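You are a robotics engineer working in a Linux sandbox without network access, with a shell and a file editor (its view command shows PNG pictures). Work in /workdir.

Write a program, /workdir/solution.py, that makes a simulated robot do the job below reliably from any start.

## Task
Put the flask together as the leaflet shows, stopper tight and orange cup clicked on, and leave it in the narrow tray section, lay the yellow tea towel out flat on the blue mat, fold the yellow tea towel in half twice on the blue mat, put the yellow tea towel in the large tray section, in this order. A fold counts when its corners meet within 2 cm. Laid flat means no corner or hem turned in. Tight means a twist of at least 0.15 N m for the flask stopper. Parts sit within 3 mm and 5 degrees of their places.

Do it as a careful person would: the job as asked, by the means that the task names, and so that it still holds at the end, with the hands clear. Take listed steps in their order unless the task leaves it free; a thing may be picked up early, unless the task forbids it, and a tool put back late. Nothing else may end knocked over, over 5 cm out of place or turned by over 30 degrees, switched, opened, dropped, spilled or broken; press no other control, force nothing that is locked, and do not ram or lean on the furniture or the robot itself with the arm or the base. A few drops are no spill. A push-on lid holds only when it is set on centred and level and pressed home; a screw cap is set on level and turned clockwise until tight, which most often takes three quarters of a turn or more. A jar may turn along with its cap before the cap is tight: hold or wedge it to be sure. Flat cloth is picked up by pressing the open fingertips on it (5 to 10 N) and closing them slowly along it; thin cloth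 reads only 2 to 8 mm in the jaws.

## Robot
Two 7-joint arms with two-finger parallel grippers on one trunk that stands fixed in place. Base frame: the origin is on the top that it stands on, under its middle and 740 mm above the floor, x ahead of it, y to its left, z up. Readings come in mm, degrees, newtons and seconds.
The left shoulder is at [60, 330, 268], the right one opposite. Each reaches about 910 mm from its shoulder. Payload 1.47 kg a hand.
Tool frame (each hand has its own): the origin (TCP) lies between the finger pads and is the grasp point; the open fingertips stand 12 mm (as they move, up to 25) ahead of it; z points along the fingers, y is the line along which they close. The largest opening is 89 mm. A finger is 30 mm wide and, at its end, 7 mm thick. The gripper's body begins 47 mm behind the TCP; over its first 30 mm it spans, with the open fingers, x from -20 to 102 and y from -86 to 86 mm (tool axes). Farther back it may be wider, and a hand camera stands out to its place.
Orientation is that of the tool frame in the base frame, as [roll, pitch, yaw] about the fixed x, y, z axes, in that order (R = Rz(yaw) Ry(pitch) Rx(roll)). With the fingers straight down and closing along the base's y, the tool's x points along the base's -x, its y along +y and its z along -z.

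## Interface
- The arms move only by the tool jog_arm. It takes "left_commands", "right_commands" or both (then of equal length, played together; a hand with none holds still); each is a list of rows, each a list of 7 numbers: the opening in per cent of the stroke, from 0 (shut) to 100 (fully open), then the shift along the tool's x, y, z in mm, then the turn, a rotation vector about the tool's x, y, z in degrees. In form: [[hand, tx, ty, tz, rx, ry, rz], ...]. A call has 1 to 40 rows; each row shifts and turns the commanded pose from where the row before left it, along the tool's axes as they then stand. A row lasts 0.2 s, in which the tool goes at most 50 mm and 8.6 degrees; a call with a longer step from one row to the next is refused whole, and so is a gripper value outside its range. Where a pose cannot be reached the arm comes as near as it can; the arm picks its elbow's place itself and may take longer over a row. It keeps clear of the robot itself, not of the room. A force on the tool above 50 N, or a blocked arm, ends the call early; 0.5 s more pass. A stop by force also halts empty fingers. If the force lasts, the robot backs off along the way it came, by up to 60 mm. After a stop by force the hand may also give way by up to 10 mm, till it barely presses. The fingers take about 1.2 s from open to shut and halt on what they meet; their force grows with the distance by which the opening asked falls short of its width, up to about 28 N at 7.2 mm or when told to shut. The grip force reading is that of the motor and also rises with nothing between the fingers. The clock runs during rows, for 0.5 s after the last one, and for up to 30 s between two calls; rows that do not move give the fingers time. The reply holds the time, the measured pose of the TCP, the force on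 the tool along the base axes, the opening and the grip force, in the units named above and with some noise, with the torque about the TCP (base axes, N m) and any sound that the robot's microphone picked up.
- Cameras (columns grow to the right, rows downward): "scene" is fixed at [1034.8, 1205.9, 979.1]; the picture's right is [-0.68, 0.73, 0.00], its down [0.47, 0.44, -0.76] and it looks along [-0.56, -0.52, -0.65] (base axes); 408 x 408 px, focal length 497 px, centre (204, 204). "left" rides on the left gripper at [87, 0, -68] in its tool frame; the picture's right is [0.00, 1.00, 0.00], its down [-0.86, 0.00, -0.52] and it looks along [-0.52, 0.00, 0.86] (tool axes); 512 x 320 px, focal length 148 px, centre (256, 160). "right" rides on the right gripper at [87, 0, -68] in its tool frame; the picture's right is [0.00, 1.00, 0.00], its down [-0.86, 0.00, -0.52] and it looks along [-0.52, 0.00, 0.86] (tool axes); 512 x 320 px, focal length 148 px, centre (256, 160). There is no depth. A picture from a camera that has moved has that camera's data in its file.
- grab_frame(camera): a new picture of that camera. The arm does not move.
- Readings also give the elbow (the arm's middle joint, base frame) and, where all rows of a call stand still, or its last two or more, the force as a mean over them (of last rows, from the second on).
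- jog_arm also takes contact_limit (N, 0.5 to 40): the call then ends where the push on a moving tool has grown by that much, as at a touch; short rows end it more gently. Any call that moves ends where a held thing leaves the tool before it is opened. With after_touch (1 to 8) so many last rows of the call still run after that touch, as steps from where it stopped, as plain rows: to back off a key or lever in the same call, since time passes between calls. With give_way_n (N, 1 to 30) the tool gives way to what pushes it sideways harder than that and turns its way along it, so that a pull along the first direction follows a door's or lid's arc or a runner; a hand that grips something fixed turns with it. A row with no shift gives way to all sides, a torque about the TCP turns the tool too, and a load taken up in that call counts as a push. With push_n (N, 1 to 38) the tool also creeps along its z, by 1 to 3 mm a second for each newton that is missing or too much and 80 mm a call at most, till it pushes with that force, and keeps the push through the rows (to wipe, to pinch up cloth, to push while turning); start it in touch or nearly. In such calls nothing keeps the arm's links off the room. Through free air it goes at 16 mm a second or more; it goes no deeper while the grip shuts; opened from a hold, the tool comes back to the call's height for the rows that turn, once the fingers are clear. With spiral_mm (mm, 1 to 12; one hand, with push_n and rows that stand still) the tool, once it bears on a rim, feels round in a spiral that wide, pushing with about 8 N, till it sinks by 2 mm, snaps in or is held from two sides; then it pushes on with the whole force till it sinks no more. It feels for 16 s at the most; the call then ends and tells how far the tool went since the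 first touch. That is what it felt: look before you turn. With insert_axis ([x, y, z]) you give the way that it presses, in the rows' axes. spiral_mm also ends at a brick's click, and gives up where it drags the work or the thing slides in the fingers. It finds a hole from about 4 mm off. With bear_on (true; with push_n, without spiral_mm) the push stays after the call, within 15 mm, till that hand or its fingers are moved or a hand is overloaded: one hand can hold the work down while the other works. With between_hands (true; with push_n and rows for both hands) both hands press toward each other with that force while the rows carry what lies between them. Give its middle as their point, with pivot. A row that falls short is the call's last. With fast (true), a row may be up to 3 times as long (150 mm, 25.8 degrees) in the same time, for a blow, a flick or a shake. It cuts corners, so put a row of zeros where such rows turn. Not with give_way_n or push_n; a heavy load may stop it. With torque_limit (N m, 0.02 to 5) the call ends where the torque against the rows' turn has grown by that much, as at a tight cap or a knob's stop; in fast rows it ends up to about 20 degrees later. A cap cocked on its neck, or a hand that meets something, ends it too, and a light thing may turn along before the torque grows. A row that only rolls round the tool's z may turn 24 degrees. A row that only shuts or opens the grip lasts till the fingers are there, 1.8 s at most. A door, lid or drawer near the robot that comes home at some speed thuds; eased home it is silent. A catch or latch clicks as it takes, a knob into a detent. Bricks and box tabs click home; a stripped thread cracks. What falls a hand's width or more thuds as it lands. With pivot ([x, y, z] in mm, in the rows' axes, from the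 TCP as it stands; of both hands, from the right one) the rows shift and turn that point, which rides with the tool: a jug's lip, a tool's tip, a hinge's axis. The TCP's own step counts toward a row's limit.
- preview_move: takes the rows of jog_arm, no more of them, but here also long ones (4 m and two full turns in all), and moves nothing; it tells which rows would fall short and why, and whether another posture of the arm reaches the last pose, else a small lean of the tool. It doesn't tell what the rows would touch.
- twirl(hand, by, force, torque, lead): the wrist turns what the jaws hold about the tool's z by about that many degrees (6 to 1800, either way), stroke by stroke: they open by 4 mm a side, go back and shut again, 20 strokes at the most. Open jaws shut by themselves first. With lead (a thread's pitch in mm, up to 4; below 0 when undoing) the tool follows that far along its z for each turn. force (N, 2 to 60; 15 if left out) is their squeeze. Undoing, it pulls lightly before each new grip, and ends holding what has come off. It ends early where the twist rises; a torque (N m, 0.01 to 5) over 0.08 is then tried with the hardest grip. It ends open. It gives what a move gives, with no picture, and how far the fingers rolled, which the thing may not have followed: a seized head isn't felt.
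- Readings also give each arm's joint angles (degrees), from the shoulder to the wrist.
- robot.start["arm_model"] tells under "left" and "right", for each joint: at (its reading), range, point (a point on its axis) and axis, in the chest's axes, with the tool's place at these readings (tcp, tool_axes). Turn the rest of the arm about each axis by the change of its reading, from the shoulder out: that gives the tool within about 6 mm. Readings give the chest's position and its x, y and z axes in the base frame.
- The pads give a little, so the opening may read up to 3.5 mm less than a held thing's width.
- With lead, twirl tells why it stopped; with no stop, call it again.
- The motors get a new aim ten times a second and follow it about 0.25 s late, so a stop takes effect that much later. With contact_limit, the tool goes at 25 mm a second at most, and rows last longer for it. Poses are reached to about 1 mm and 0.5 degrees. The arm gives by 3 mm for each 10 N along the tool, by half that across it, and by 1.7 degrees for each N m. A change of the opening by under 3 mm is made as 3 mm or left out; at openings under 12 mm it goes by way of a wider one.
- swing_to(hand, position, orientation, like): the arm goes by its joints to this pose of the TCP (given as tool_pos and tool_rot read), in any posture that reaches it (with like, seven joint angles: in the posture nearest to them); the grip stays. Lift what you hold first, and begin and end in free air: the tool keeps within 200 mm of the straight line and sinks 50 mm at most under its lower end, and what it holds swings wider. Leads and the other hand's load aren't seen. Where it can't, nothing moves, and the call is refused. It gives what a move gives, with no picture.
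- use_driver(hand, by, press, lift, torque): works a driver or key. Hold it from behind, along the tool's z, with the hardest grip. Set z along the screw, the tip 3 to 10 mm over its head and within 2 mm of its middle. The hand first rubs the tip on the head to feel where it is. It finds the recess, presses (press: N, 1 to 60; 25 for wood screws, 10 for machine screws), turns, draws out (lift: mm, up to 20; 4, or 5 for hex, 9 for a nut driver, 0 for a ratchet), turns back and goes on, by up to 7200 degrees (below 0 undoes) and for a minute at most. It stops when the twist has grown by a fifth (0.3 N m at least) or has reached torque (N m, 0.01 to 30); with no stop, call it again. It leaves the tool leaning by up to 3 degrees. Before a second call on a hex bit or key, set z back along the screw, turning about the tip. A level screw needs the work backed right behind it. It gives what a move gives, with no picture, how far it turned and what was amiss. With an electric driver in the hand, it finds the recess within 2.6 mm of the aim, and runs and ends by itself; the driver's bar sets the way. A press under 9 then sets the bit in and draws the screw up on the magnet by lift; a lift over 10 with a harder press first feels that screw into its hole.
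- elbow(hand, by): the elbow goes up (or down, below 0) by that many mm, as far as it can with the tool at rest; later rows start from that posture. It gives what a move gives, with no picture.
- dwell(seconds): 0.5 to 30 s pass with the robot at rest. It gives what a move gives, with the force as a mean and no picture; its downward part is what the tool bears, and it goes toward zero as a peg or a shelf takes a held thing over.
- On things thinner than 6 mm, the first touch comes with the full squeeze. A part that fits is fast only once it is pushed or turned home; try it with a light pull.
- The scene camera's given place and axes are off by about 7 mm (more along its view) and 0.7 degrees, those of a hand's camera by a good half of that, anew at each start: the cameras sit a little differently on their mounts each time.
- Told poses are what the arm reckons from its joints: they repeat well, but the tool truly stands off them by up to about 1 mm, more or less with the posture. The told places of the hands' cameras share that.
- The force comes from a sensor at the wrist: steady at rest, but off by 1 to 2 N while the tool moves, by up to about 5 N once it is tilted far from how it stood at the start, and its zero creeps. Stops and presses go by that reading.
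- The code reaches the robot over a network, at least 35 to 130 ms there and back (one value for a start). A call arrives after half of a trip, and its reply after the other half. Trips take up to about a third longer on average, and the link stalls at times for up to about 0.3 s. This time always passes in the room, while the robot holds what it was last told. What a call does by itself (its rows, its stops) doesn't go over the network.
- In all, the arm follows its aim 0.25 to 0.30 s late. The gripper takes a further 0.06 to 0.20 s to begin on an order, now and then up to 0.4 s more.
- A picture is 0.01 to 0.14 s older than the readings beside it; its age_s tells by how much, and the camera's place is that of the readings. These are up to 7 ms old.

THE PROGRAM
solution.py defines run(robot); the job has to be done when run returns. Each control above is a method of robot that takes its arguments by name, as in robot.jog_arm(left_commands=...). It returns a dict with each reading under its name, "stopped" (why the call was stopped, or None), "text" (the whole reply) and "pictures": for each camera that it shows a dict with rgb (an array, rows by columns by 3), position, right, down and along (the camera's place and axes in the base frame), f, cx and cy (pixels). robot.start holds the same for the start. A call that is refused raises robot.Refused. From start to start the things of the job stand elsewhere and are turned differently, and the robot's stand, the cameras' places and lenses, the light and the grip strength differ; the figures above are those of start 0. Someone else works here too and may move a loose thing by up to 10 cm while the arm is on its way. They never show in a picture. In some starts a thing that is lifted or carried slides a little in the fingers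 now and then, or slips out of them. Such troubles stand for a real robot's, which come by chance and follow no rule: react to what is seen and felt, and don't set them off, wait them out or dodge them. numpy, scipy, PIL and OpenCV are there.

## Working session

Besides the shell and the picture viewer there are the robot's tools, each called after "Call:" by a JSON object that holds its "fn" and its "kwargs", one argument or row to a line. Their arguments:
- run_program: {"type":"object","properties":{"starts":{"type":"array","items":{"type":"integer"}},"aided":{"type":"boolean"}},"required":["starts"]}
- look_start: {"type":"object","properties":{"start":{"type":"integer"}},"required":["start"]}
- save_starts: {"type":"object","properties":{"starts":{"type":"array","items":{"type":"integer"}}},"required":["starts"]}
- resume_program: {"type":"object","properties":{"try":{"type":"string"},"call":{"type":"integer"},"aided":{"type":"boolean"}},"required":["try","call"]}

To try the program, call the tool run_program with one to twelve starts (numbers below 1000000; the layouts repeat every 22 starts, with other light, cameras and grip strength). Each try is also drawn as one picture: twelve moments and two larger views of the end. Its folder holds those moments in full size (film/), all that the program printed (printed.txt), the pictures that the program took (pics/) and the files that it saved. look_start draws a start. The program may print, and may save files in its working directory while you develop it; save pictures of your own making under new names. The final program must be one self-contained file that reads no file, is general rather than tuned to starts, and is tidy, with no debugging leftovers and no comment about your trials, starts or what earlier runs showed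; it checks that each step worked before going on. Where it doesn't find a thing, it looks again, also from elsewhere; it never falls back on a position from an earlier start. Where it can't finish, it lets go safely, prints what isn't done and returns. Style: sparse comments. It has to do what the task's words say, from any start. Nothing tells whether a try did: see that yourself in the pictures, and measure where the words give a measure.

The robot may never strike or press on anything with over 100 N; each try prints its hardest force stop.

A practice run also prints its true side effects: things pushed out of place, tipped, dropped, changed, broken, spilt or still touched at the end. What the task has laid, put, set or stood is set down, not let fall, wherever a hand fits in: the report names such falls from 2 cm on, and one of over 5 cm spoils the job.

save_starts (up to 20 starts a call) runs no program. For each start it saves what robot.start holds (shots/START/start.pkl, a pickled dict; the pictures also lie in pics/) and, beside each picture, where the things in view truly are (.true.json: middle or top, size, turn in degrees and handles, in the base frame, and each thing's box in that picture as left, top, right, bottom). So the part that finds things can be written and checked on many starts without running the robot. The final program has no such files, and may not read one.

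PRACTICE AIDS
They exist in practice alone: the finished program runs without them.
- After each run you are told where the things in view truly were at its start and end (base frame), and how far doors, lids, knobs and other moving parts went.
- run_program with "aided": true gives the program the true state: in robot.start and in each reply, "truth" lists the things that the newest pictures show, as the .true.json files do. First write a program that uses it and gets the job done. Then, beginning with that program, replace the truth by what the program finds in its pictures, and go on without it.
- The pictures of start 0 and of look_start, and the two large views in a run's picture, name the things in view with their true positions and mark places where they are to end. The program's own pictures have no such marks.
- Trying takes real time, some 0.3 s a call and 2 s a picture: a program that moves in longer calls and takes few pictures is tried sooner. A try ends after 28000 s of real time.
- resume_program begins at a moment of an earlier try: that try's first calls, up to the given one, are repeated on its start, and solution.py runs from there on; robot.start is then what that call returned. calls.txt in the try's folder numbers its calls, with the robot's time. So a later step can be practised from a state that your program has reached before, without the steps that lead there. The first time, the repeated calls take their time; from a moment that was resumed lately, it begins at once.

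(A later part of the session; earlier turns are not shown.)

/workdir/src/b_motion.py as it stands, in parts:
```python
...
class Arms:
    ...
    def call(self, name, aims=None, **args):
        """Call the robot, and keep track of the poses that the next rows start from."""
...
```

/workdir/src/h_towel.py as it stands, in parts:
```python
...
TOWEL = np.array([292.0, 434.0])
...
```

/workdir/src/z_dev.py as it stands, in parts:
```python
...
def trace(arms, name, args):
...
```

Call:
{"fn": "run_program", "kwargs": {
  "starts": [12,13,14,15,16,17,18,19,20,21],
  "aided": true
}}

```text
start 12: the program ran to its end; ended at 1114 s after 552 calls; force stops 0; side effects: none; picture: runs/035_start12/film.png
truly, at the start (base frame, mm): narrow tray section top [135.0, 767.0, 6.0], turned 92.0 degrees; flask body middle [128.0, 595.0, 68.0], turned -129.0 degrees; tea strainer middle [470.0, 622.0, 21.0], turned 179.0 degrees; white cup middle [325.0, 591.0, 20.0], turned 90.0 degrees; flask stopper middle [404.0, 615.0, 16.0], turned 105.0 degrees; orange cup middle [227.0, 599.0, 26.0], turned 65.0 degrees; yellow tea towel middle [309.0, 352.0, 22.0], its own corners [[358.0, 311.0, 2.0], [261.0, 276.0, 2.0], [333.0, 340.0, 49.0], [401.0, 507.0, 2.0]], 28% lying open; blue mat top [267.0, 277.0, 1.0], turned 90.0 degrees; large tray section top [304.0, 774.0, 6.0], turned 92.0 degrees; flask leaflet middle [-52.0, 670.0, 133.0], turned 86.0 degrees; picnic tray middle [262.0, 772.0, 14.0], turned 92.0 degrees; green shorts middle [281.0, -122.0, 30.0], its own corners (two of the hem, then the upper outer ends) [[232.0, -80.0, 1.0], [252.0, -188.0, 1.0], [270.0, -208.0, 35.0], [178.0, -118.0, 2.0]], the middle of its top edge [308.0, -204.0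, 49.0], 23% lying open
truly, at the end (base frame, mm): narrow tray section top [135.0, 767.0, 6.0], turned 92.0 degrees; flask body middle [390.0, 776.0, 74.0], turned -135.0 degrees; orange cup middle [390.0, 776.0, 144.0], turned 114.0 degrees; yellow tea towel middle [315.0, 291.0, 3.0], its own corners [[465.0, 78.0, 9.0], [173.0, 70.0, 10.0], [162.0, 498.0, 2.0], [451.0, 515.0, 2.0]], 98% lying open; blue mat top [267.0, 277.0, 1.0], turned 90.0 degrees; large tray section top [304.0, 774.0, 6.0], turned 92.0 degrees; green shorts middle [281.0, -122.0, 30.0], its own corners (two of the hem, then the upper outer ends) [[232.0, -80.0, 1.0], [252.0, -188.0, 1.0], [270.0, -208.0, 35.0], [178.0, -118.0, 2.0]], the middle of its top edge [308.0, -204.0, 49.0], 23% lying open; flask leaflet middle [-52.0, 670.0, 133.0], turned 86.0 degrees; picnic tray middle [262.0, 772.0, 14.0], turned 92.0 degrees
Towel: the towel could not be laid out flat

start 13: the program ran to its end; ended at 602 s after 302 calls; force stops 0; side effects: none; picture: runs/035_start13/film.png
truly, at the start (base frame, mm): narrow tray section top [175.0, 823.0, 6.0], turned 93.0 degrees; flask body middle [120.0, 658.0, 68.0], turned -94.0 degrees; tea strainer middle [450.0, 644.0, 21.0], turned -120.0 degrees; white cup middle [319.0, 632.0, 20.0], turned 102.0 degrees; flask stopper middle [393.0, 649.0, 16.0], turned 77.0 degrees; orange cup middle [201.0, 645.0, 26.0], turned 98.0 degrees; yellow tea towel middle [289.0, 390.0, 20.0], its own corners [[330.0, 377.0, 2.0], [289.0, 297.0, 3.0], [311.0, 383.0, 42.0], [320.0, 551.0, 2.0]], 26% lying open; blue mat top [267.0, 327.0, 1.0], turned 90.0 degrees; large tray section top [344.0, 832.0, 6.0], turned 93.0 degrees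; green shorts middle [281.0, -72.0, 30.0], its own corners (two of the hem, then the upper outer ends) [[232.0, -30.0, 1.0], [252.0, -138.0, 1.0], [270.0, -158.0, 35.0], [178.0, -68.0, 2.0]], the middle of its top edge [308.0, -154.0, 49.0], 23% lying open; flask leaflet middle [-86.0, 649.0, 133.0], turned 90.0 degrees; picnic tray middle [302.0, 830.0, 14.0], turned 93.0 degrees
truly, at the end (base frame, mm): narrow tray section top [175.0, 823.0, 6.0], turned 93.0 degrees; flask body middle [431.0, 837.0, 74.0], turned -104.0 degrees; orange cup middle [431.0, 837.0, 144.0], turned 99.0 degrees; yellow tea towel middle [281.0, 714.0, 12.0], its own corners [[335.0, 927.0, 7.0], [313.0, 905.0, 34.0], [345.0, 511.0, 4.0], [371.0, 507.0, 3.0]], 49% lying open; blue mat top [267.0, 327.0, 1.0], turned 90.0 degrees; large tray section top [344.0, 832.0, 6.0], turned 93.0 degrees; picnic tray middle [302.0, 830.0, 14.0], turned 93.0 degrees; green shorts middle [281.0, -72.0, 30.0], its own corners (two of the hem, then the upper outer ends) [[232.0, -30.0, 1.0], [252.0, -138.0, 1.0], [270.0, -158.0, 35.0], [178.0, -68.0, 2.0]], the middle of its top edge [308.0, -154.0, 49.0], 23% lying open; flask leaflet middle [-86.0, 649.0, 133.0], turned 90.0 degrees; long divider middle [172.0, 1161.0, 27.0], turned 180.0 degrees; folded beige shorts middle [286.0, -433.0, 24.0], turned 91.0 degrees; short divider middle [172.0, 1193.0, 27.0], turned 180.0 degrees; folded blue shorts middle [294.0, -430.0, 8.0], turned 89.0 degrees

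start 14: the program ran to its end; ended at 857 s after 409 calls; force stops 0; side effects: none; picture: runs/035_start14/film.png
truly, at the start (base frame, mm): narrow tray section top [149.0, 790.0, 6.0], turned 90.0 degrees; flask body middle [136.0, 625.0, 68.0], turned -32.0 degrees; tea strainer middle [458.0, 636.0, 21.0], turned 97.0 degrees; white cup middle [309.0, 632.0, 20.0], turned 91.0 degrees; flask stopper middle [373.0, 637.0, 16.0], turned -154.0 degrees; orange cup middle [237.0, 623.0, 26.0], turned 172.0 degrees; yellow tea towel middle [284.0, 381.0, 22.0], its own corners [[330.0, 365.0, 2.0], [276.0, 287.0, 2.0], [311.0, 390.0, 53.0], [295.0, 526.0, 2.0]], 24% lying open; blue mat top [267.0, 327.0, 1.0], turned 90.0 degrees; large tray section top [318.0, 790.0, 6.0], turned 90.0 degrees; flask leaflet middle [-78.0, 678.0, 133.0], turned 90.0 degrees; picnic tray middle [276.0, 790.0, 14.0], turned 90.0 degrees; green shorts middle [281.0, -72.0, 30.0], its own corners (two of the hem, then the upper outer ends) [[232.0, -30.0, 1.0], [252.0, -138.0, 1.0], [270.0, -158.0, 35.0], [178.0, -68.0, 2.0]], the middle of its top edge [308.0, -154.0, 49.0], 23% lying open
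truly, at the end (base frame, mm): narrow tray section top [149.0, 790.0, 6.0], turned 90.0 degrees; flask body middle [405.0, 790.0, 74.0], turned -45.0 degrees; orange cup middle [405.0, 790.0, 144.0], turned -129.0 degrees; yellow tea towel middle [386.0, 204.0, 7.0], its own corners [[349.0, 197.0, 22.0], [470.0, 314.0, 10.0], [470.0, 308.0, 2.0], [457.0, 301.0, 2.0]], 28% lying open; blue mat top [267.0, 327.0, 1.0], turned 90.0 degrees; large tray section top [318.0, 790.0, 6.0], turned 90.0 degrees; green shorts middle [281.0, -72.0, 30.0], its own corners (two of the hem, then the upper outer ends) [[232.0, -30.0, 1.0], [252.0, -138.0, 1.0], [270.0, -158.0, 35.0], [178.0, -68.0, 2.0]], the middle of its top edge [308.0, -154.0, 49.0], 23% lying open; picnic tray middle [276.0, 790.0, 14.0], turned 90.0 degrees; folded beige shorts middle [286.0, -433.0, 24.0], turned 91.0 degrees; folded blue shorts middle [294.0, -430.0, 8.0], turned 89.0 degrees; flask leaflet middle [-78.0, 678.0, 133.0], turned 90.0 degrees
Towel: the tray is not in sight

start 15: the program ran to its end; ended at 746 s after 391 calls; force stops 0; side effects: none; picture: runs/035_start15/film.png
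truly, at the start (base frame, mm): narrow tray section top [158.0, 829.0, 6.0], turned 84.0 degrees; flask body middle [135.0, 643.0, 68.0], turned 93.0 degrees; tea strainer middle [480.0, 614.0, 21.0], turned 31.0 degrees; white cup middle [318.0, 637.0, 20.0], turned 96.0 degrees; flask stopper middle [390.0, 653.0, 16.0], turned 177.0 degrees; orange cup middle [231.0, 635.0, 26.0], turned 93.0 degrees; yellow tea towel middle [231.0, 423.0, 21.0], its own corners [[259.0, 395.0, 2.0], [186.0, 344.0, 2.0], [239.0, 411.0, 42.0], [272.0, 566.0, 2.0]], 23% lying open; blue mat top [267.0, 327.0, 1.0], turned 90.0 degrees; large tray section top [326.0, 812.0, 6.0], turned 84.0 degrees; flask leaflet middle [-47.0, 656.0, 133.0], turned 93.0 degrees; green shorts middle [281.0, -72.0, 30.0], its own corners (two of the hem, then the upper outer ends) [[232.0, -30.0, 1.0], [252.0, -138.0, 1.0], [270.0, -158.0, 35.0], [178.0, -68.0, 2.0]], the middle of its top edge [308.0, -154.0, 49.0], 23% lying open; picnic tray middle [284.0, 816.0, 14.0], turned 84.0 degrees
truly, at the end (base frame, mm): narrow tray section top [158.0, 829.0, 6.0], turned 84.0 degrees; flask body middle [381.0, 986.0, 45.0], turned -14.0 degrees; orange cup middle [402.0, 1052.0, 32.0], turned -11.0 degrees; yellow tea towel middle [331.0, 822.0, 15.0], its own corners [[379.0, 910.0, 15.0], [395.0, 909.0, 16.0], [346.0, 924.0, 29.0], [374.0, 906.0, 48.0]], 23% lying open; blue mat top [267.0, 327.0, 1.0], turned 90.0 degrees; large tray section top [326.0, 812.0, 6.0], turned 84.0 degrees; picnic tray middle [284.0, 816.0, 14.0], turned 84.0 degrees; green shorts middle [281.0, -72.0, 30.0], its own corners (two of the hem, then the upper outer ends) [[232.0, -30.0, 1.0], [252.0, -138.0, 1.0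], [270.0, -158.0, 35.0], [178.0, -68.0, 2.0]], the middle of its top edge [308.0, -154.0, 49.0], 23% lying open; flask leaflet middle [-47.0, 656.0, 133.0], turned 93.0 degrees; folded beige shorts middle [286.0, -433.0, 24.0], turned 91.0 degrees; long divider middle [172.0, 1161.0, 27.0], turned 180.0 degrees; folded blue shorts middle [294.0, -430.0, 8.0], turned 89.0 degrees

start 16: the program ran to its end; ended at 976 s after 466 calls; force stops 0; side effects: none; picture: runs/035_start16/film.png
truly, at the start (base frame, mm): narrow tray section top [138.0, 829.0, 6.0], turned 87.0 degrees; flask body middle [116.0, 644.0, 68.0], turned -44.0 degrees; tea strainer middle [450.0, 677.0, 21.0], turned 90.0 degrees; white cup middle [338.0, 649.0, 20.0], turned 99.0 degrees; flask stopper middle [408.0, 594.0, 16.0], turned 120.0 degrees; orange cup middle [224.0, 640.0, 26.0], turned 88.0 degrees; yellow tea towel middle [269.0, 352.0, 21.0], its own corners [[315.0, 305.0, 3.0], [224.0, 270.0, 4.0], [270.0, 329.0, 55.0], [381.0, 471.0, 2.0]], 25% lying open; blue mat top [267.0, 327.0, 1.0], turned 90.0 degrees; large tray section top [307.0, 821.0, 6.0], turned 87.0 degrees; flask leaflet middle [-52.0, 699.0, 133.0], turned 87.0 degrees; green shorts middle [281.0, -72.0, 30.0], its own corners (two of the hem, then the upper outer ends) [[232.0, -30.0, 1.0], [252.0, -138.0, 1.0], [270.0, -158.0, 35.0], [178.0, -68.0, 2.0]], the middle of its top edge [308.0, -154.0, 49.0], 23% lying open; picnic tray middle [265.0, 823.0, 14.0], turned 87.0 degrees
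truly, at the end (base frame, mm): narrow tray section top [138.0, 829.0, 6.0], turned 87.0 degrees; flask body middle [392.0, 816.0, 74.0], turned -45.0 degrees; orange cup middle [392.0, 816.0, 144.0], turned 88.0 degrees; yellow tea towel middle [225.0, 839.0, 19.0], its own corners [[275.0, 948.0, 37.0], [302.0, 928.0, 31.0], [286.0, 926.0, 7.0], [290.0, 934.0, 33.0]], 25% lying open; blue mat top [267.0, 327.0, 1.0], turned 90.0 degrees; large tray section top [307.0, 821.0, 6.0], turned 87.0 degrees; picnic tray middle [265.0, 823.0, 14.0], turned 87.0 degrees; green shorts middle [281.0, -72.0, 30.0], its own corners (two of the hem, then the upper outer ends) [[232.0, -30.0, 1.0], [252.0, -138.0, 1.0], [270.0, -158.0, 35.0], [178.0, -68.0, 2.0]], the middle of its top edge [308.0, -154.0, 49.0], 23% lying open; flask leaflet middle [-52.0, 699.0, 133.0], turned 87.0 degrees; long divider middle [172.0, 1161.0, 27.0], turned 180.0 degrees; folded beige shorts middle [286.0, -433.0, 24.0], turned 91.0 degrees; short divider middle [172.0, 1193.0, 27.0], turned 180.0 degrees; folded blue shorts middle [294.0, -430.0, 8.0], turned 89.0 degrees

start 17: the program ran to its end; ended at 637 s after 317 calls; force stops 0; side effects: none; picture: runs/035_start17/film.png
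truly, at the start (base frame, mm): narrow tray section top [172.0, 830.0, 6.0], turned 88.0 degrees; flask body middle [128.0, 652.0, 68.0], turned -20.0 degrees; tea strainer middle [414.0, 673.0, 21.0], turned -101.0 degrees; white cup middle [287.0, 634.0, 20.0], turned 95.0 degrees; flask stopper middle [380.0, 619.0, 16.0], turned -177.0 degrees; orange cup middle [213.0, 640.0, 26.0], turned 89.0 degrees; yellow tea towel middle [282.0, 376.0, 18.0], its own corners [[333.0, 358.0, 2.0], [281.0, 281.0, 2.0], [179.0, 363.0, 2.0], [316.0, 547.0, 2.0]], 30% lying open; blue mat top [267.0, 327.0, 1.0], turned 90.0 degrees; large tray section top [341.0, 824.0, 6.0], turned 88.0 degrees; flask leaflet middle [-51.0, 660.0, 133.0], turned 89.0 degrees; green shorts middle [281.0, -72.0, 30.0], its own corners (two of the hem, then the upper outer ends) [[232.0, -30.0, 1.0], [252.0, -138.0, 1.0], [270.0, -158.0, 35.0], [178.0, -68.0, 2.0]], the middle of its top edge [308.0, -154.0, 49.0], 23% lying open; picnic tray middle [299.0, 825.0, 14.0], turned 88.0 degrees
truly, at the end (base frame, mm): narrow tray section top [172.0, 830.0, 6.0], turned 88.0 degrees; flask body middle [428.0, 824.0, 74.0], turned -15.0 degrees; orange cup middle [428.0, 824.0, 144.0], turned 89.0 degrees; yellow tea towel middle [263.0, 834.0, 19.0], its own corners [[336.0, 927.0, 7.0], [300.0, 942.0, 32.0], [336.0, 923.0, 31.0], [338.0, 909.0, 35.0]], 24% lying open; blue mat top [267.0, 327.0, 1.0], turned 90.0 degrees; large tray section top [341.0, 824.0, 6.0], turned 88.0 degrees; picnic tray middle [299.0, 825.0, 14.0], turned 88.0 degrees; green shorts middle [281.0, -72.0, 30.0], its own corners (two of the hem, then the upper outer ends) [[232.0, -30.0, 1.0], [252.0, -138.0, 1.0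], [270.0, -158.0, 35.0], [178.0, -68.0, 2.0]], the middle of its top edge [308.0, -154.0, 49.0], 23% lying open; flask leaflet middle [-51.0, 660.0, 133.0], turned 89.0 degrees; long divider middle [172.0, 1161.0, 27.0], turned 180.0 degrees; folded beige shorts middle [286.0, -433.0, 24.0], turned 91.0 degrees; short divider middle [172.0, 1193.0, 27.0], turned 180.0 degrees; folded blue shorts middle [294.0, -430.0, 8.0], turned 89.0 degrees

start 18: the program ran to its end; ended at 632 s after 314 calls; force stops 0; side effects: none; picture: runs/035_start18/film.png
truly, at the start (base frame, mm): narrow tray section top [142.0, 826.0, 6.0], turned 91.0 degrees; flask body middle [112.0, 646.0, 68.0], turned 37.0 degrees; tea strainer middle [464.0, 669.0, 21.0], turned 69.0 degrees; white cup middle [414.0, 608.0, 21.0], turned -89.0 degrees; flask stopper middle [345.0, 643.0, 16.0], turned -1.0 degrees; orange cup middle [259.0, 636.0, 26.0], turned 91.0 degrees; yellow tea towel middle [291.0, 354.0, 21.0], its own corners [[334.0, 321.0, 2.0], [238.0, 284.0, 2.0], [261.0, 337.0, 66.0], [383.0, 510.0, 2.0]], 27% lying open; blue mat top [267.0, 327.0, 1.0], turned 90.0 degrees; large tray section top [311.0, 829.0, 6.0], turned 91.0 degrees; flask leaflet middle [-51.0, 694.0, 133.0], turned 93.0 degrees; green shorts middle [281.0, -72.0, 30.0], its own corners (two of the hem, then the upper outer ends) [[232.0, -30.0, 1.0], [252.0, -138.0, 1.0], [270.0, -158.0, 35.0], [178.0, -68.0, 2.0]], the middle of its top edge [308.0, -154.0, 49.0], 23% lying open; picnic tray middle [269.0, 828.0, 14.0], turned 91.0 degrees
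truly, at the end (base frame, mm): narrow tray section top [142.0, 826.0, 6.0], turned 91.0 degrees; flask body middle [397.0, 831.0, 74.0], turned 43.0 degrees; orange cup middle [397.0, 831.0, 144.0], turned 91.0 degrees; yellow tea towel middle [234.0, 824.0, 19.0], its own corners [[275.0, 929.0, 7.0], [273.0, 931.0, 8.0], [279.0, 919.0, 30.0], [270.0, 924.0, 32.0]], 24% lying open; blue mat top [267.0, 327.0, 1.0], turned 90.0 degrees; large tray section top [311.0, 829.0, 6.0], turned 91.0 degrees; picnic tray middle [269.0, 828.0, 14.0], turned 91.0 degrees; green shorts middle [281.0, -72.0, 30.0], its own corners (two of the hem, then the upper outer ends) [[232.0, -30.0, 1.0], [252.0, -138.0, 1.0], [270.0, -158.0, 35.0], [178.0, -68.0, 2.0]], the middle of its top edge [308.0, -154.0, 49.0], 23% lying open; flask leaflet middle [-51.0, 694.0, 133.0], turned 93.0 degrees; long divider middle [172.0, 1161.0, 27.0], turned 180.0 degrees; folded beige shorts middle [286.0, -433.0, 24.0], turned 91.0 degrees; short divider middle [172.0, 1193.0, 27.0], turned 180.0 degrees; folded blue shorts middle [294.0, -430.0, 8.0], turned 89.0 degrees

start 19: the program ran to its end; ended at 631 s after 320 calls; force stops 0; side effects: none; picture: runs/035_start19/film.png
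truly, at the start (base frame, mm): narrow tray section top [158.0, 763.0, 6.0], turned 92.0 degrees; flask body middle [145.0, 584.0, 68.0], turned -56.0 degrees; tea strainer middle [328.0, 618.0, 21.0], turned 49.0 degrees; white cup middle [462.0, 594.0, 20.0], turned -23.0 degrees; flask stopper middle [364.0, 556.0, 16.0], turned 92.0 degrees; orange cup middle [261.0, 597.0, 26.0], turned 0.0 degrees; yellow tea towel middle [277.0, 322.0, 17.0], its own corners [[305.0, 285.0, 2.0], [222.0, 251.0, 2.0], [173.0, 357.0, 2.0], [409.0, 437.0, 2.0]], 32% lying open; blue mat top [267.0, 277.0, 1.0], turned 90.0 degrees; large tray section top [326.0, 767.0, 6.0], turned 92.0 degrees; flask leaflet middle [-47.0, 622.0, 133.0], turned 91.0 degrees; green shorts middle [281.0, -122.0, 30.0], its own corners (two of the hem, then the upper outer ends) [[232.0, -80.0, 1.0], [252.0, -188.0, 1.0], [270.0, -208.0, 35.0], [178.0, -118.0, 2.0]], the middle of its top edge [308.0, -204.0, 49.0], 23% lying open; picnic tray middle [284.0, 766.0, 14.0], turned 92.0 degrees
truly, at the end (base frame, mm): narrow tray section top [158.0, 763.0, 6.0], turned 92.0 degrees; flask body middle [412.0, 769.0, 74.0], turned -54.0 degrees; orange cup middle [412.0, 769.0, 144.0], turned 50.0 degrees; yellow tea towel middle [247.0, 774.0, 18.0], its own corners [[302.0, 882.0, 36.0], [298.0, 875.0, 39.0], [313.0, 869.0, 7.0], [287.0, 870.0, 7.0]], 24% lying open; blue mat top [267.0, 277.0, 1.0], turned 90.0 degrees; large tray section top [326.0, 767.0, 6.0], turned 92.0 degrees; picnic tray middle [284.0, 766.0, 14.0], turned 92.0 degrees; green shorts middle [281.0, -122.0, 30.0], its own corners (two of the hem, then the upper outer ends) [[232.0, -80.0, 1.0], [252.0, -188.0, 1.0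], [270.0, -208.0, 35.0], [178.0, -118.0, 2.0]], the middle of its top edge [308.0, -204.0, 49.0], 23% lying open; flask leaflet middle [-47.0, 622.0, 133.0], turned 91.0 degrees; long divider middle [172.0, 1111.0, 27.0], turned 180.0 degrees; short divider middle [172.0, 1143.0, 27.0], turned 180.0 degrees

start 20: the program ran to its end; ended at 1142 s after 548 calls; force stops 0; side effects: none; picture: runs/035_start20/film.png
truly, at the start (base frame, mm): narrow tray section top [145.0, 821.0, 6.0], turned 91.0 degrees; flask body middle [145.0, 660.0, 68.0], turned 76.0 degrees; tea strainer middle [459.0, 668.0, 21.0], turned -154.0 degrees; white cup middle [307.0, 633.0, 20.0], turned 93.0 degrees; flask stopper middle [381.0, 658.0, 16.0], turned 87.0 degrees; orange cup middle [236.0, 643.0, 26.0], turned 85.0 degrees; yellow tea towel middle [281.0, 424.0, 18.0], its own corners [[301.0, 397.0, 2.0], [241.0, 341.0, 2.0], [296.0, 432.0, 42.0], [291.0, 579.0, 2.0]], 29% lying open; blue mat top [267.0, 327.0, 1.0], turned 90.0 degrees; large tray section top [314.0, 826.0, 6.0], turned 91.0 degrees; flask leaflet middle [-72.0, 688.0, 133.0], turned 87.0 degrees; green shorts middle [281.0, -72.0, 30.0], its own corners (two of the hem, then the upper outer ends) [[232.0, -30.0, 1.0], [252.0, -138.0, 1.0], [270.0, -158.0, 35.0], [178.0, -68.0, 2.0]], the middle of its top edge [308.0, -154.0, 49.0], 23% lying open; picnic tray middle [272.0, 824.0, 14.0], turned 91.0 degrees
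truly, at the end (base frame, mm): narrow tray section top [145.0, 821.0, 6.0], turned 91.0 degrees; flask body middle [400.0, 833.0, 74.0], turned 75.0 degrees; orange cup middle [400.0, 833.0, 144.0], turned 85.0 degrees; yellow tea towel middle [379.0, 353.0, 2.0], its own corners [[243.0, 445.0, 11.0], [507.0, 465.0, -16.0], [509.0, 145.0, -14.0], [235.0, 155.0, 13.0]], 81% lying open; blue mat top [267.0, 327.0, 1.0], turned 90.0 degrees; large tray section top [314.0, 826.0, 6.0], turned 91.0 degrees; green shorts middle [281.0, -72.0, 30.0], its own corners (two of the hem, then the upper outer ends) [[232.0, -30.0, 1.0], [252.0, -138.0, 1.0], [270.0, -158.0, 35.0], [178.0, -68.0, 2.0]], the middle of its top edge [308.0, -154.0, 49.0], 23% lying open; picnic tray middle [272.0, 824.0, 14.0], turned 91.0 degrees; folded beige shorts middle [286.0, -433.0, 24.0], turned 91.0 degrees; folded blue shorts middle [294.0, -430.0, 8.0], turned 89.0 degrees
Towel: the towel could not be laid out flat

start 21: the program ran to its end; ended at 1179 s after 557 calls; force stops 0; side effects: none; picture: runs/035_start21/film.png
truly, at the start (base frame, mm): narrow tray section top [153.0, 820.0, 6.0], turned 92.0 degrees; flask body middle [124.0, 654.0, 68.0], turned -93.0 degrees; tea strainer middle [464.0, 656.0, 21.0], turned 147.0 degrees; white cup middle [303.0, 662.0, 20.0], turned -167.0 degrees; flask stopper middle [384.0, 611.0, 16.0], turned 38.0 degrees; orange cup middle [214.0, 650.0, 26.0], turned -109.0 degrees; yellow tea towel middle [288.0, 377.0, 17.0], its own corners [[332.0, 346.0, 2.0], [266.0, 285.0, 2.0], [205.0, 333.0, 10.0], [284.0, 527.0, 2.0]], 30% lying open; blue mat top [267.0, 327.0, 1.0], turned 90.0 degrees; large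 tray section top [322.0, 826.0, 6.0], turned 92.0 degrees; flask leaflet middle [-45.0, 664.0, 133.0], turned 87.0 degrees; green shorts middle [281.0, -72.0, 30.0], its own corners (two of the hem, then the upper outer ends) [[232.0, -30.0, 1.0], [252.0, -138.0, 1.0], [270.0, -158.0, 35.0], [178.0, -68.0, 2.0]], the middle of its top edge [308.0, -154.0, 49.0], 23% lying open; picnic tray middle [280.0, 825.0, 14.0], turned 92.0 degrees
truly, at the end (base frame, mm): narrow tray section top [153.0, 820.0, 6.0], turned 92.0 degrees; flask body middle [409.0, 829.0, 74.0], turned -95.0 degrees; orange cup middle [409.0, 829.0, 144.0], turned -59.0 degrees; yellow tea towel middle [300.0, 340.0, 4.0], its own corners [[453.0, 129.0, 6.0], [167.0, 124.0, 11.0], [162.0, 550.0, 2.0], [425.0, 561.0, 15.0]], 95% lying open; blue mat top [267.0, 327.0, 1.0], turned 90.0 degrees; large tray section top [322.0, 826.0, 6.0], turned 92.0 degrees; flask leaflet middle [-45.0, 664.0, 133.0], turned 87.0 degrees; green shorts middle [281.0, -72.0, 30.0], its own corners (two of the hem, then the upper outer ends) [[232.0, -30.0, 1.0], [252.0, -138.0, 1.0], [270.0, -158.0, 35.0], [178.0, -68.0, 2.0]], the middle of its top edge [308.0, -154.0, 49.0], 23% lying open; picnic tray middle [280.0, 825.0, 14.0], turned 92.0 degrees; folded beige shorts middle [286.0, -433.0, 24.0], turned 91.0 degrees; folded blue shorts middle [294.0, -430.0, 8.0], turned 89.0 degrees
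Towel: the towel could not be laid out flat
```

```bash
cd /workdir; grep -h '^tray' runs/035_start1[24]/trace.txt | cut -c1-120; grep -hE '^(set on|press|stand|slipped|grasp failed)' runs/035_start*/trace.txt | awk '{printf "%s", $0 "\n"}' | python3 -c "
import sys,re,collections
d=collections.defaultdict(list)
for l in sys.stdin:
    m=re.match(r'([a-z ]+)(.*)',l.strip()); d[m[1]].append(m[2].split()[-1] if m[2] else '')
for k,v in d.items(): print(k,[round(float(x),1) if re.match(r'-?[0-9.]+(e-?\d+)?$',x) else x for x in v])
"; for s in runs/035_start*; do grep -m1 -B1 'STAGE spread' $s/trace.txt | head -1 >/dev/null; echo $s $(grep -B30 -m1 'STAGE spread' $s/trace.txt | grep -oE '^  \[[0-9|.]+\]' | tail -1) $(grep -oE '^  \[[0-9|.]+\]' $s/trace.txt | tail -1); done; grep -hoE "\['[^]]*(reach|leant|blocked|left the|slid|thud)[^]]*" runs/035_start*/trace.txt | cut -c1-140 | sed 's/[0-9]\+/N/g' | sort | uniq -c
```

```text
tray [262.9 772.6   2.9 344.8 213.3] [1.2610664637422753, 0.05563706640985577]
tray [262.9 771.3   2.  344.1 218.3] [0.0, 0.02609970871109457]
tray [2.757e+02 7.913e+02 6.000e-01 3.442e+02 2.118e+02] [1.3630084345001583, 0.04114592406870443]
tray [ 2.762e+02  7.910e+02 -3.000e-01  3.429e+02  2.184e+02] [0.0, 0.03944156069265414]
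stand flask body  [0.1, -0.2, 0.4, 1.3, 0.1, -0.1, -0.3, 0.2, 2.7, 0.0]
set on strainer  [-0.4, 0.1, -0.3, -0.0, -0.3, 0.3, 0.3, -0.1, 0.4, 0.1]
press strainer  [-0.6, -0.7, -0.5, -0.7, -0.7, -0.3, -0.5, -0.6, -0.8, -0.8]
set on stopper  [10.9, -0.4, -0.6, -1.6, 9.5, -0.6, -0.6, -1.1, -0.4, -0.6]
set on spiral stopper  [-0.8, -1.8]
press stopper  [-0.2, -0.3, -0.2, -0.3, -0.6, 0.0, -0.3, -0.2, -0.4, -0.6]
set on white cup  [-0.1, 0.1, -0.0, 0.5, -0.1, 0.4, -0.3, -3.2, 0.0, 0.1]
press white cup  [-0.2, -0.9, -0.4, -0.4, -0.9, -0.2, -0.6, -0.7, -0.4, -1.0]
set on orange cup  [-3.6, -3.7, -3.8, -3.6, -3.4, -3.5, -3.5, -3.6, -3.4, -3.6]
press orange cup  [-0.5, -0.9, -0.5, -0.6, -0.9, -0.3, -0.7, -0.8, -0.7, -1.0]
stand flask  [0.0, -0.1, 0.4, 0.0, 0.0, 0.0, -0.2, -0.1, -0.1, 0.0]
slipped stopper  ['196.2]']
grasp failed white cup ['', '']
grasp failed strainer ['']
grasp failed stopper ['']
runs/035_start12 [168|354.6|705] [552|1114.1|2694]
runs/035_start13 [152|326.0|681] [301|601.7|1453]
runs/035_start14 [153|338.6|689] [408|856.5|1951]
runs/035_start15 [200|401.7|808] [390|745.8|1809]
runs/035_start16 [154|357.6|700] [465|975.4|2242]
runs/035_start17 [153|333.4|657] [316|636.5|1449]
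runs/035_start18 [152|330.3|645] [313|632.3|1458]
runs/035_start19 [175|364.5|681] [319|630.5|1376]
runs/035_start20 [175|363.7|731] [548|1142.3|2793]
runs/035_start21 [174|379.5|708] [557|1178.5|2622]
      1 ['heard: thud', 'stopped (left hand): the held thing left the tool; the commanded pose is now the measured one'
     31 ['left hand out of reach, approached as far as the arm can: row N'
     11 ['right hand out of reach, approached as far as the arm can: row N (row N: the arm would meet the other arm; short by N.N mm and N.N degree
      5 ['right hand out of reach, approached as far as the arm can: row N (row N: the arm would meet the other arm; short by N.N mm and N.N degrees
      2 ['stopped (left hand): the held thing left the tool; the commanded pose is now the measured one'
      5 ['stopped in row N (left hand): the held thing left the tool; the commanded pose is now the measured one'
      2 ['stopped in row N (right hand): the held thing left the tool; the commanded pose is now the measured one'
```

```bash
cd /workdir; cat > g.sh <<'E'
#!/bin/bash
# usage: g.sh pattern-from pattern-to runs...
f=$1; t=$2; shift 2
for r in "$@"; do for d in runs/${r}*; do echo "== $d"; sed -n "/$f/,/$t/p" $d/trace.txt | grep -E '^(pinch|length|span|flaps|box|VARIANT|LAY|FLAT|STAGE|left behind|free end|abreast|note)|TOWEL|PIC' | sed 's/array//g; s/np.float64//g; s/[][(),]//g; s/\. / /g; s/  */ /g; s/ call.*//; s/.left./L/g; s/.right./R/g; s/\(\.[0-9][0-9]\)[0-9]*/\1/g' | cut -c1-150 | awk '/PIC/{printf "P%s", $2; next} {print}'; done; done
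E
./g.sh 'STAGE spread' 'STAGE fold1' 035_start1[3789] | grep -vE '^(span|pinch)' 
```

```text
== runs/035_start13
STAGE spread
P27 TOWEL 330 377 2 289 297 3 311 383 42 320 551 2 0.26 56.0 d 90 20 89 174 256 168
box 278 406 198 247 23 0.29 32 50 42 6
P28 TOWEL 380 247 2 364 182 2 349 399 2 241 608 3 0.4 33.0 d 67 155 218 387 443 235
box 276 396 157 462 27 0.44 14 70 34 23
length 467.38 c3@34 c1@8
P29 TOWEL 371 223 13 240 108 2 376 478 2 217 594 1 0.53 32.0 d 174 255 394 402 487 197
box 277 350 207 502 -1 0.59 22 7 93 82
flaps 370 220 423 209 'c0@3'
LAY 1
P30 TOWEL 516 121 5 252 126 18 279 556 2 505 533 -55 0.86 27.0 d 264 495 431 412 479 227
box 386 329 280 451 -3 0.89 11 15 7 27
LAY -1
P31 TOWEL 444 113 6 173 143 30 162 550 14 452 546 3 0.97 30.0 d 273 520 407 433 490 290
box 305 331 298 445 -1 1.01 12 12 10 9
FLAT
STAGE fold1
== runs/035_start17
STAGE spread
P27 TOWEL 333 358 2 281 281 2 179 363 2 316 547 2 0.3 53.0 d 93 154 131 190 268 229
box 277 400 176 268 17 0.30 22 43 40 9
P28 TOWEL 363 233 16 438 195 2 314 352 9 216 544 37 0.46 38.0 d 84 129 200 344 414 216
box 347 403 225 447 13 0.48 32 18 51 133
length 462.58 c3@58 c1@4
P29 TOWEL 385 349 21 229 566 24 367 168 3 387 87 2 0.49 35.0 d 267 182 421 262 504 83
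box 278 316 214 499 36 0.52 44 138 33 4
length 519.97 c1@19 c3@1
P30 TOWEL 298 372 4 235 624 8 444 247 2 186 123 2 0.61 34.0 d 260 192 431 273 503 286
box 220 371 282 455 28 0.67 16 166 11 8
flaps 442 244 443 275 'c2@3'
LAY 1
P31 TOWEL 223 542 2 518 544 -6 511 114 -14 234 106 13 0.97 13.0 d 295 516 430 436 522 277
box 368 322 296 448 0 1.0 7 6 17 6
LAY -1
P32 TOWEL 170 554 2 453 555 2 452 117 2 158 121 13 0.99 16.0 d 283 520 438 433 525 294
box 306 335 304 448 -1 1.04 2 4 10 9
FLAT
STAGE fold1
== runs/035_start18
STAGE spread
P27 TOWEL 334 321 2 238 284 2 261 337 66 383 510 2 0.27 66.0 d 103 75 58 195 269 212
box 293 378 206 258 3 0.31 31 52 60 8
P28 TOWEL 356 289 2 199 326 2 517 549 -33 523 513 0 0.3 57.0 d 161 306 388 279 374 36
box 374 430 161 408 -42 0.32 16 56 51 33
length 284.78 c2@149 c1@47
P29 TOWEL 324 394 3 241 548 2 319 236 2 423 169 2 0.41 40.0 d 175 158 322 246 420 124
box 305 350 175 462 38 0.44 45 99 32 14
length 468.73 c1@34 c3@15
P30 TOWEL 350 482 2 226 588 1 411 270 2 210 119 15 0.55 36.0 d 163 221 368 389 469 251
box 299 367 242 516 1 0.62 2 4 99 133
flaps 422 258 438 281 'c2@16'
LAY 1
P31 TOWEL 294 556 12 480 528 3 503 122 -21 246 125 2 0.86 13.0 d 188 482 407 434 466 257
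box 391 331 279 447 -4 0.90 8 16 8 21
LAY -1
P32 TOWEL 164 549 12 452 545 2 447 114 2 171 121 2 0.97 17.0 d 288 519 431 428 509 276
box 303 332 302 444 0 1.02 4 1 8 7
FLAT
STAGE fold1
== runs/035_start19
STAGE spread
P34 TOWEL 305 285 2 222 251 2 173 357 2 409 437 2 0.32 57.0 d 90 150 117 184 264 249
box 273 340 216 273 -16 0.33 50 59 64 8
P35 TOWEL 336 162 17 495 171 1 227 282 2 183 538 27 0.46 36.0 d 159 162 290 406 482 260
box 310 334 189 485 39 0.48 64 88 35 36
length 484.14 c3@16 c1@1
P36 TOWEL 404 241 2 159 114 30 368 424 8 196 572 1 0.51 43.0 d 276 187 374 391 459 227
box 281 334 260 469 -4 0.58 3 8 105 133
flaps 404 240 404 296 'c0@1' 368 424 244 389 'c2@0'
LAY 1
P37 TOWEL 506 74 -14 228 106 2 285 499 2 501 496 -35 0.83 31.0 d 280 479 397 422 476 216
box 388 292 288 413 -6 0.85 5 24 3 35
LAY -1
P38 TOWEL 453 71 2 168 72 4 172 505 2 450 507 2 0.97 18.0 d 285 517 433 436 518 278
box 309 289 294 450 0 1.00 8 8 7 10
FLAT
STAGE fold1
```

```bash
cd /workdir; ./g.sh 'STAGE fold1' 'XXX' 035_start1[3456789] | grep -vE '^(span|abreast)' 
```

```text
== runs/035_start13
STAGE fold1
pinch L 307 531 23 2.3 'c3@145' R 303 131 23 2.3 'c1@130'
P32 TOWEL 440 122 12 435 133 2 421 556 16 434 552 4 0.5 19.0 d 12 434 423 430 419 14
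box 370 339 159 453 0 0.53 1 5 13 19
STAGE fold2
P33 TOWEL 440 122 12 435 133 2 421 556 16 434 552 4 0.5 19.0 d 12 434 423 430 419 14
box 370 344 159 452 0 0.52 2 2 12 38
pinch L 306 163 26 11.9 'c1@132' R 426 168 23 4.0 'c1@36'
P34left behindR0.0
 TOWEL 437 180 61 423 182 42 422 556 16 435 551 5 0.45 64.0 d 14 376 374 371 369 14
P35P36free end 326 300 454 304.
 TOWEL 438 67 223 425 66 203 452 299 16 465 296 6 0.29 224.0 d 13 232 235 231 233 13
P37P38free end 328 300 456 300.
 TOWEL 462 173 133 448 172 113 452 299 16 465 296 6 0.26 135.0 d 14 126 127 123 125 13
P39 TOWEL 467 306 4 457 285 27 443 299 6 465 301 2 0.25 28.0 d 23 25 20 5 18 22
box 402 195 154 221 5 0.25 8 6 7 9
STAGE stow
P40P41P42 TOWEL 467 306 4 457 285 27 443 299 6 465 301 2 0.25 28.0 d 23 25 20 5 18 22
box 402 193 154 225 4 0.26 7 6 11 8
pinch L 396 250 25 8.9 'c2@68'
P43left behindL0.0
 TOWEL 448 286 37 457 248 49 441 285 13 448 285 7 0.22 60.0 d 39 7 40 1 38 7
P44 TOWEL 338 665 45 336 636 41 433 286 2 448 303 2 0.45 56.0 d 29 391 363 378 351 23
P45 TOWEL 336 772 74 328 741 80 386 370 4 412 369 3 0.47 96.0 d 32 405 376 410 381 26
P46 TOWEL 332 925 26 322 901 40 345 511 4 371 507 3 0.48 54.0 d 26 414 391 420 397 26
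P47 TOWEL 335 927 7 313 905 34 345 511 4 371 507 3 0.49 39.0 d 31 416 395 422 402 26
box 273 722 167 440 4 0.51 22 9 10 21
== runs/035_start14
STAGE fold1
pinch L 296 549 26 2.4 'c3@140' R 309 144 22 2.4 'c0@141'
P38 TOWEL 414 116 13 438 119 11 441 555 2 436 550 3 0.51 18.0 d 24 440 436 435 431 7
box 370 335 156 450 0 0.54 3 1 11 10
STAGE fold2
P39 TOWEL 414 116 13 438 119 11 441 555 2 436 550 3 0.51 18.0 d 24 440 436 435 431 7
box 370 340 156 448 0 0.52 3 4 10 30
pinch L 305 163 26 11.2 'c0@119' R 426 165 23 11.2 'c1@47'
P40left behindR0.0
 TOWEL 413 178 47 431 172 65 441 555 2 436 550 3 0.45 69.0 d 19 378 383 373 378 7
P41P42free end 330 324 462 308.
 TOWEL 289 33 123 431 62 226 469 308 2 456 301 3 0.34 229.0 d 145 329 249 316 240 15
P43P44free end 334 330 464 308.
 TOWEL 316 160 44 462 183 136 469 308 2 456 301 3 0.28 140.0 d 148 213 125 199 118 15
P45 TOWEL 349 197 22 470 314 10 470 308 2 457 301 2 0.28 43.0 d 168 164 6 150 18 15
box 392 204 167 239 -8 0.28 10 8 20 15
STAGE stow
P46P47P48P49P50P51== runs/035_start15
STAGE fold1
pinch L 301 538 25 2.2 'c0@144' R 312 133 23 2.2 'c2@139'
P49 TOWEL 438 552 12 443 546 12 436 118 2 415 118 11 0.49 19.0 d 8 434 428 435 429 21
box 368 333 152 454 0 0.52 7 1 14 4
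STAGE fold2
P50 TOWEL 438 552 12 443 546 12 436 118 2 415 118 11 0.49 19.0 d 8 434 428 435 429 21
box 368 338 152 452 0 0.50 7 4 11 44
pinch L 303 166 26 3.7 'c3@121' R 425 161 23 3.7 'c3@44'
P51left behindR0.0
 TOWEL 438 552 12 443 546 12 426 176 39 417 175 52 0.43 64.0 d 8 376 370 378 372 9
P52P53free end 308 310 428 294.
 TOWEL 430 295 6 441 289 2 423 67 200 414 67 213 0.28 225.0 d 13 228 223 229 224 9
P54P55free end 304 308 438 288.
 TOWEL 430 295 6 441 289 2 430 173 110 420 173 123 0.26 135.0 d 13 122 117 122 118 10
P56 TOWEL 429 296 2 442 290 2 447 310 14 423 290 12 0.27 26.0 d 14 23 21 8 19 31
box 367 202 160 237 -2 0.28 8 17 15 7
STAGE stow
P57P58P59P60P61 TOWEL 429 296 2 442 290 2 447 310 14 423 290 12 0.27 26.0 d 14 23 21 8 19 31
box 367 201 159 238 -2 0.28 4 18 16 7
pinch L 368 256 27 4.4 'c3@64'
P62left behindL0.0
 TOWEL 411 264 37 419 276 27 432 293 51 426 277 34 0.23 64.0 d 14 36 21 20 7 17
P63 TOWEL 351 628 31 362 637 21 378 649 49 370 636 31 0.23 60.0 d 14 34 20 21 8 15
P64 TOWEL 362 737 73 373 746 65 388 760 91 381 747 74 0.21 102.0 d 14 35 21 21 8 15
P65 TOWEL 373 905 20 382 907 13 340 913 27 363 896 54 0.22 60.0 d 9 34 42 13 22 29
P66 TOWEL 379 910 15 395 909 16 346 924 29 374 906 48 0.23 53.0 d 16 36 51 6 21 33
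box 329 819 162 238 0 0.26 16 10 17 28
== runs/035_start16
STAGE fold1
pinch L 311 534 25 2.8 'c2@139' R 311 128 23 2.8 'c1@138'
P40 TOWEL 424 115 2 397 127 2 420 557 15 436 548 8 0.47 21.0 d 30 442 431 433 423 18
box 366 335 150 458 0 0.50 6 5 17 12
STAGE fold2
P41 TOWEL 424 115 2 397 127 2 420 557 15 436 548 8 0.47 21.0 d 30 442 431 433 423 18
box 367 338 148 453 0 0.48 5 2 14 34
pinch L 300 160 26 3.7 'c1@102' R 421 161 24 3.1 'c1@41'
P42left behindR0.0
 TOWEL 423 176 40 411 164 19 423 557 16 437 547 8 0.42 62.0 d 17 381 393 371 384 17
P43P44free end 308 334 426 320.
 TOWEL 423 66 201 435 54 178 428 316 16 438 305 9 0.3 223.0 d 17 250 262 239 251 15
P45P46free end 308 332 426 318.
 TOWEL 429 198 111 446 187 89 428 316 16 438 305 8 0.27 132.0 d 20 118 130 107 118 15
P47 TOWEL 429 320 22 454 287 2 439 315 4 445 309 3 0.27 26.0 d 41 11 32 19 24 8
box 368 215 164 231 -4 0.27 5 10 12 22
STAGE stow
P48P49P50P51P52 TOWEL 429 320 22 454 287 2 439 315 4 445 309 3 0.27 26.0 d 41 11 32 19 24 8
box 369 213 162 232 -4 0.26 17 8 12 20
pinch L 368 266 25 7.1 'c0@81'
P53left behindL0.06
 TOWEL 411 296 49 446 289 40 422 293 20 428 295 30 0.22 70.0 d 36 11 24 17 19 6
P54 TOWEL 253 661 48 287 655 39 266 660 21 271 660 30 0.22 68.0 d 35 13 22 18 17 5
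P55 TOWEL 257 771 90 289 768 81 270 769 62 274 771 73 0.2 110.0 d 32 13 19 17 15 4
P56 TOWEL 262 925 49 294 923 40 278 923 21 280 926 32 0.21 67.0 d 32 16 16 18 14 4
P57 TOWEL 275 948 37 302 928 31 286 926 7 290 934 33 0.25 49.0 d 34 25 16 21 13 9
box 220 828 170 226 -1 0.27 8 8 14 7
== runs/035_start17
STAGE fold1
pinch L 311 537 24 2.4 'c0@141' R 303 133 22 2.4 'c3@145'
P33 TOWEL 424 545 2 428 558 9 442 120 2 438 112 2 0.51 16.0 d 14 425 438 433 446 9
box 370 335 159 454 0 0.53 4 3 13 18
STAGE fold2
P34 TOWEL 424 545 2 428 558 9 442 120 2 438 112 2 0.51 16.0 d 14 425 438 433 446 9
box 371 339 159 453 0 0.52 5 3 9 37
pinch L 305 163 26 4.0 'c3@142' R 426 158 23 3.5 'c2@41'
P35left behindR0.0
 TOWEL 424 545 2 428 558 9 438 170 67 436 173 38 0.45 67.0 d 14 375 388 372 385 4
P36P37free end 304 318 454 298.
 TOWEL 459 300 2 432 312 4 434 65 227 434 65 200 0.3 227.0 d 30 236 247 236 247 0
P38P39free end 304 318 458 294.
 TOWEL 459 300 2 432 312 4 450 178 137 450 178 110 0.29 137.0 d 30 122 135 122 135 0
P40 TOWEL 459 300 2 432 313 4 455 297 8 456 288 19 0.27 23.0 d 30 5 28 12 35 9
box 374 200 161 228 -2 0.27 11 4 7 11
STAGE stow
P41P42P43 TOWEL 459 300 2 432 313 4 455 297 8 456 288 19 0.27 23.0 d 30 5 28 12 35 9
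box 374 198 161 232 -2 0.27 13 4 7 9
pinch L 377 255 24 4.8 'c1@80'
P44left behindL0.0
 TOWEL 443 286 22 413 281 29 451 258 51 451 242 48 0.23 61.0 d 30 29 44 45 54 16
P45 TOWEL 324 664 20 288 667 30 325 638 48 325 624 46 0.24 58.0 d 36 26 47 40 57 14
P46 TOWEL 328 775 62 292 777 72 329 746 90 327 730 86 0.22 100.0 d 36 29 48 45 59 16
P47 TOWEL 333 927 18 297 930 29 335 903 47 334 888 44 0.23 65.0 d 36 24 47 39 56 15
P48 TOWEL 336 927 7 300 942 32 336 923 31 338 909 35 0.24 59.0 d 39 4 41 18 50 14
box 257 828 170 224 0 0.27 6 7 4 10
== runs/035_start18
STAGE fold1
pinch L 303 532 24 2.7 'c0@140' R 303 133 23 2.4 'c3@132'
P33 TOWEL 439 554 2 443 550 2 442 120 2 412 120 4 0.51 19.0 d 6 434 430 435 431 30
box 370 334 159 449 0 0.54 2 2 13 11
STAGE fold2
P34 TOWEL 439 554 2 443 550 2 442 120 2 412 120 4 0.51 19.0 d 6 434 430 435 431 30
box 370 340 157 449 0 0.52 2 3 9 28
pinch L 306 162 23 2.7 'c3@113' R 427 167 22 5.1 'c3@49'
P35left behindR0.0
 TOWEL 439 554 2 443 550 2 440 181 42 415 182 51 0.45 63.0 d 6 373 369 373 369 25
P36P37free end 328 316 460 306.
 TOWEL 463 308 2 468 299 2 443 67 206 418 68 214 0.3 225.0 d 10 242 233 244 236 25
P38P39free end 328 314 464 304.
 TOWEL 463 308 2 468 299 2 468 182 116 444 183 124 0.29 135.0 d 10 126 117 126 118 24
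P40 TOWEL 464 308 2 470 299 2 467 304 26 447 284 7 0.27 40.0 d 11 5 6 29 27 28
box 396 205 154 228 -1 0.26 10 8 7 9
STAGE stow
P41P42P43P44P45 TOWEL 464 308 2 470 299 2 467 304 26 447 284 7 0.27 40.0 d 11 5 6 29 27 28
box 396 202 155 229 -1 0.26 11 8 10 9
pinch L 399 256 26 3.7 'c3@55'
P46left behindL0.0
 TOWEL 451 287 18 451 278 16 467 266 44 454 255 44 0.24 55.0 d 9 26 20 32 23 17
P47 TOWEL 317 669 9 315 667 14 328 656 41 317 650 38 0.24 50.0 d 3 17 17 19 17 13
P48 TOWEL 297 779 50 294 777 54 310 763 83 298 758 83 0.22 91.0 d 4 21 21 21 19 13
P49 TOWEL 272 930 10 267 930 14 282 919 42 271 913 43 0.22 61.0 d 5 15 19 17 17 13
P50 TOWEL 275 929 7 273 931 8 279 919 30 270 924 32 0.24 48.0 d 3 11 13 7 8 10
box 228 826 172 238 8 0.28 5 10 11 20
== runs/035_start19
STAGE fold1
pinch L 309 492 24 2.2 'c2@137' R 309 86 23 2.2 'c1@141'
P39 TOWEL 439 73 8 426 66 16 396 495 2 428 503 2 0.48 21.0 d 15 424 430 430 437 33
box 370 286 157 455 0 0.52 4 3 12 23
STAGE fold2
P40 TOWEL 439 73 8 426 66 16 396 495 2 428 503 2 0.48 21.0 d 15 424 430 430 437 33
box 368 294 156 456 0 0.5 3 3 10 48
pinch L 304 113 25 11.1 'c1@130' R 425 117 25 10.4 'c0@45'
P41left behindR0.0
 TOWEL 441 126 55 427 133 50 396 495 2 428 503 2 0.43 63.0 d 16 372 363 377 370 33
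P42P43free end 314 278 434 262.
 TOWEL 442 13 216 428 20 209 405 257 2 438 263 2 0.28 222.0 d 16 247 238 250 243 34
P44P45free end 312 276 434 262.
 TOWEL 451 137 127 437 144 120 405 257 2 438 264 2 0.26 133.0 d 16 129 117 128 120 34
P46 TOWEL 453 259 7 445 254 7 405 256 2 438 266 3 0.26 23.0 d 9 48 40 17 14 34
box 372 159 155 221 -3 0.26 10 4 3 7
STAGE stow
P47P48P49 TOWEL 453 259 7 445 254 7 405 256 2 438 266 3 0.26 23.0 d 9 48 40 17 14 34
box 372 160 155 222 -3 0.26 10 7 3 8
pinch L 377 214 25 6.7 'c2@50'
P50left behindL0.05
 TOWEL 432 245 35 432 242 42 416 245 7 420 231 31 0.22 58.0 d 3 16 16 18 16 15
P51 TOWEL 300 606 36 299 603 43 315 605 14 291 593 30 0.24 58.0 d 3 15 16 16 13 27
P52 TOWEL 297 716 78 296 714 86 310 718 60 288 703 73 0.21 100.0 d 2 13 15 16 14 27
P53 TOWEL 291 870 37 290 868 44 306 870 18 283 857 31 0.22 58.0 d 2 15 16 15 13 26
P54 TOWEL 302 882 36 298 875 39 313 869 7 287 870 7 0.24 49.0 d 8 17 16 19 12 26
box 243 772 167 241 6 0.29 5 5 13 15
```

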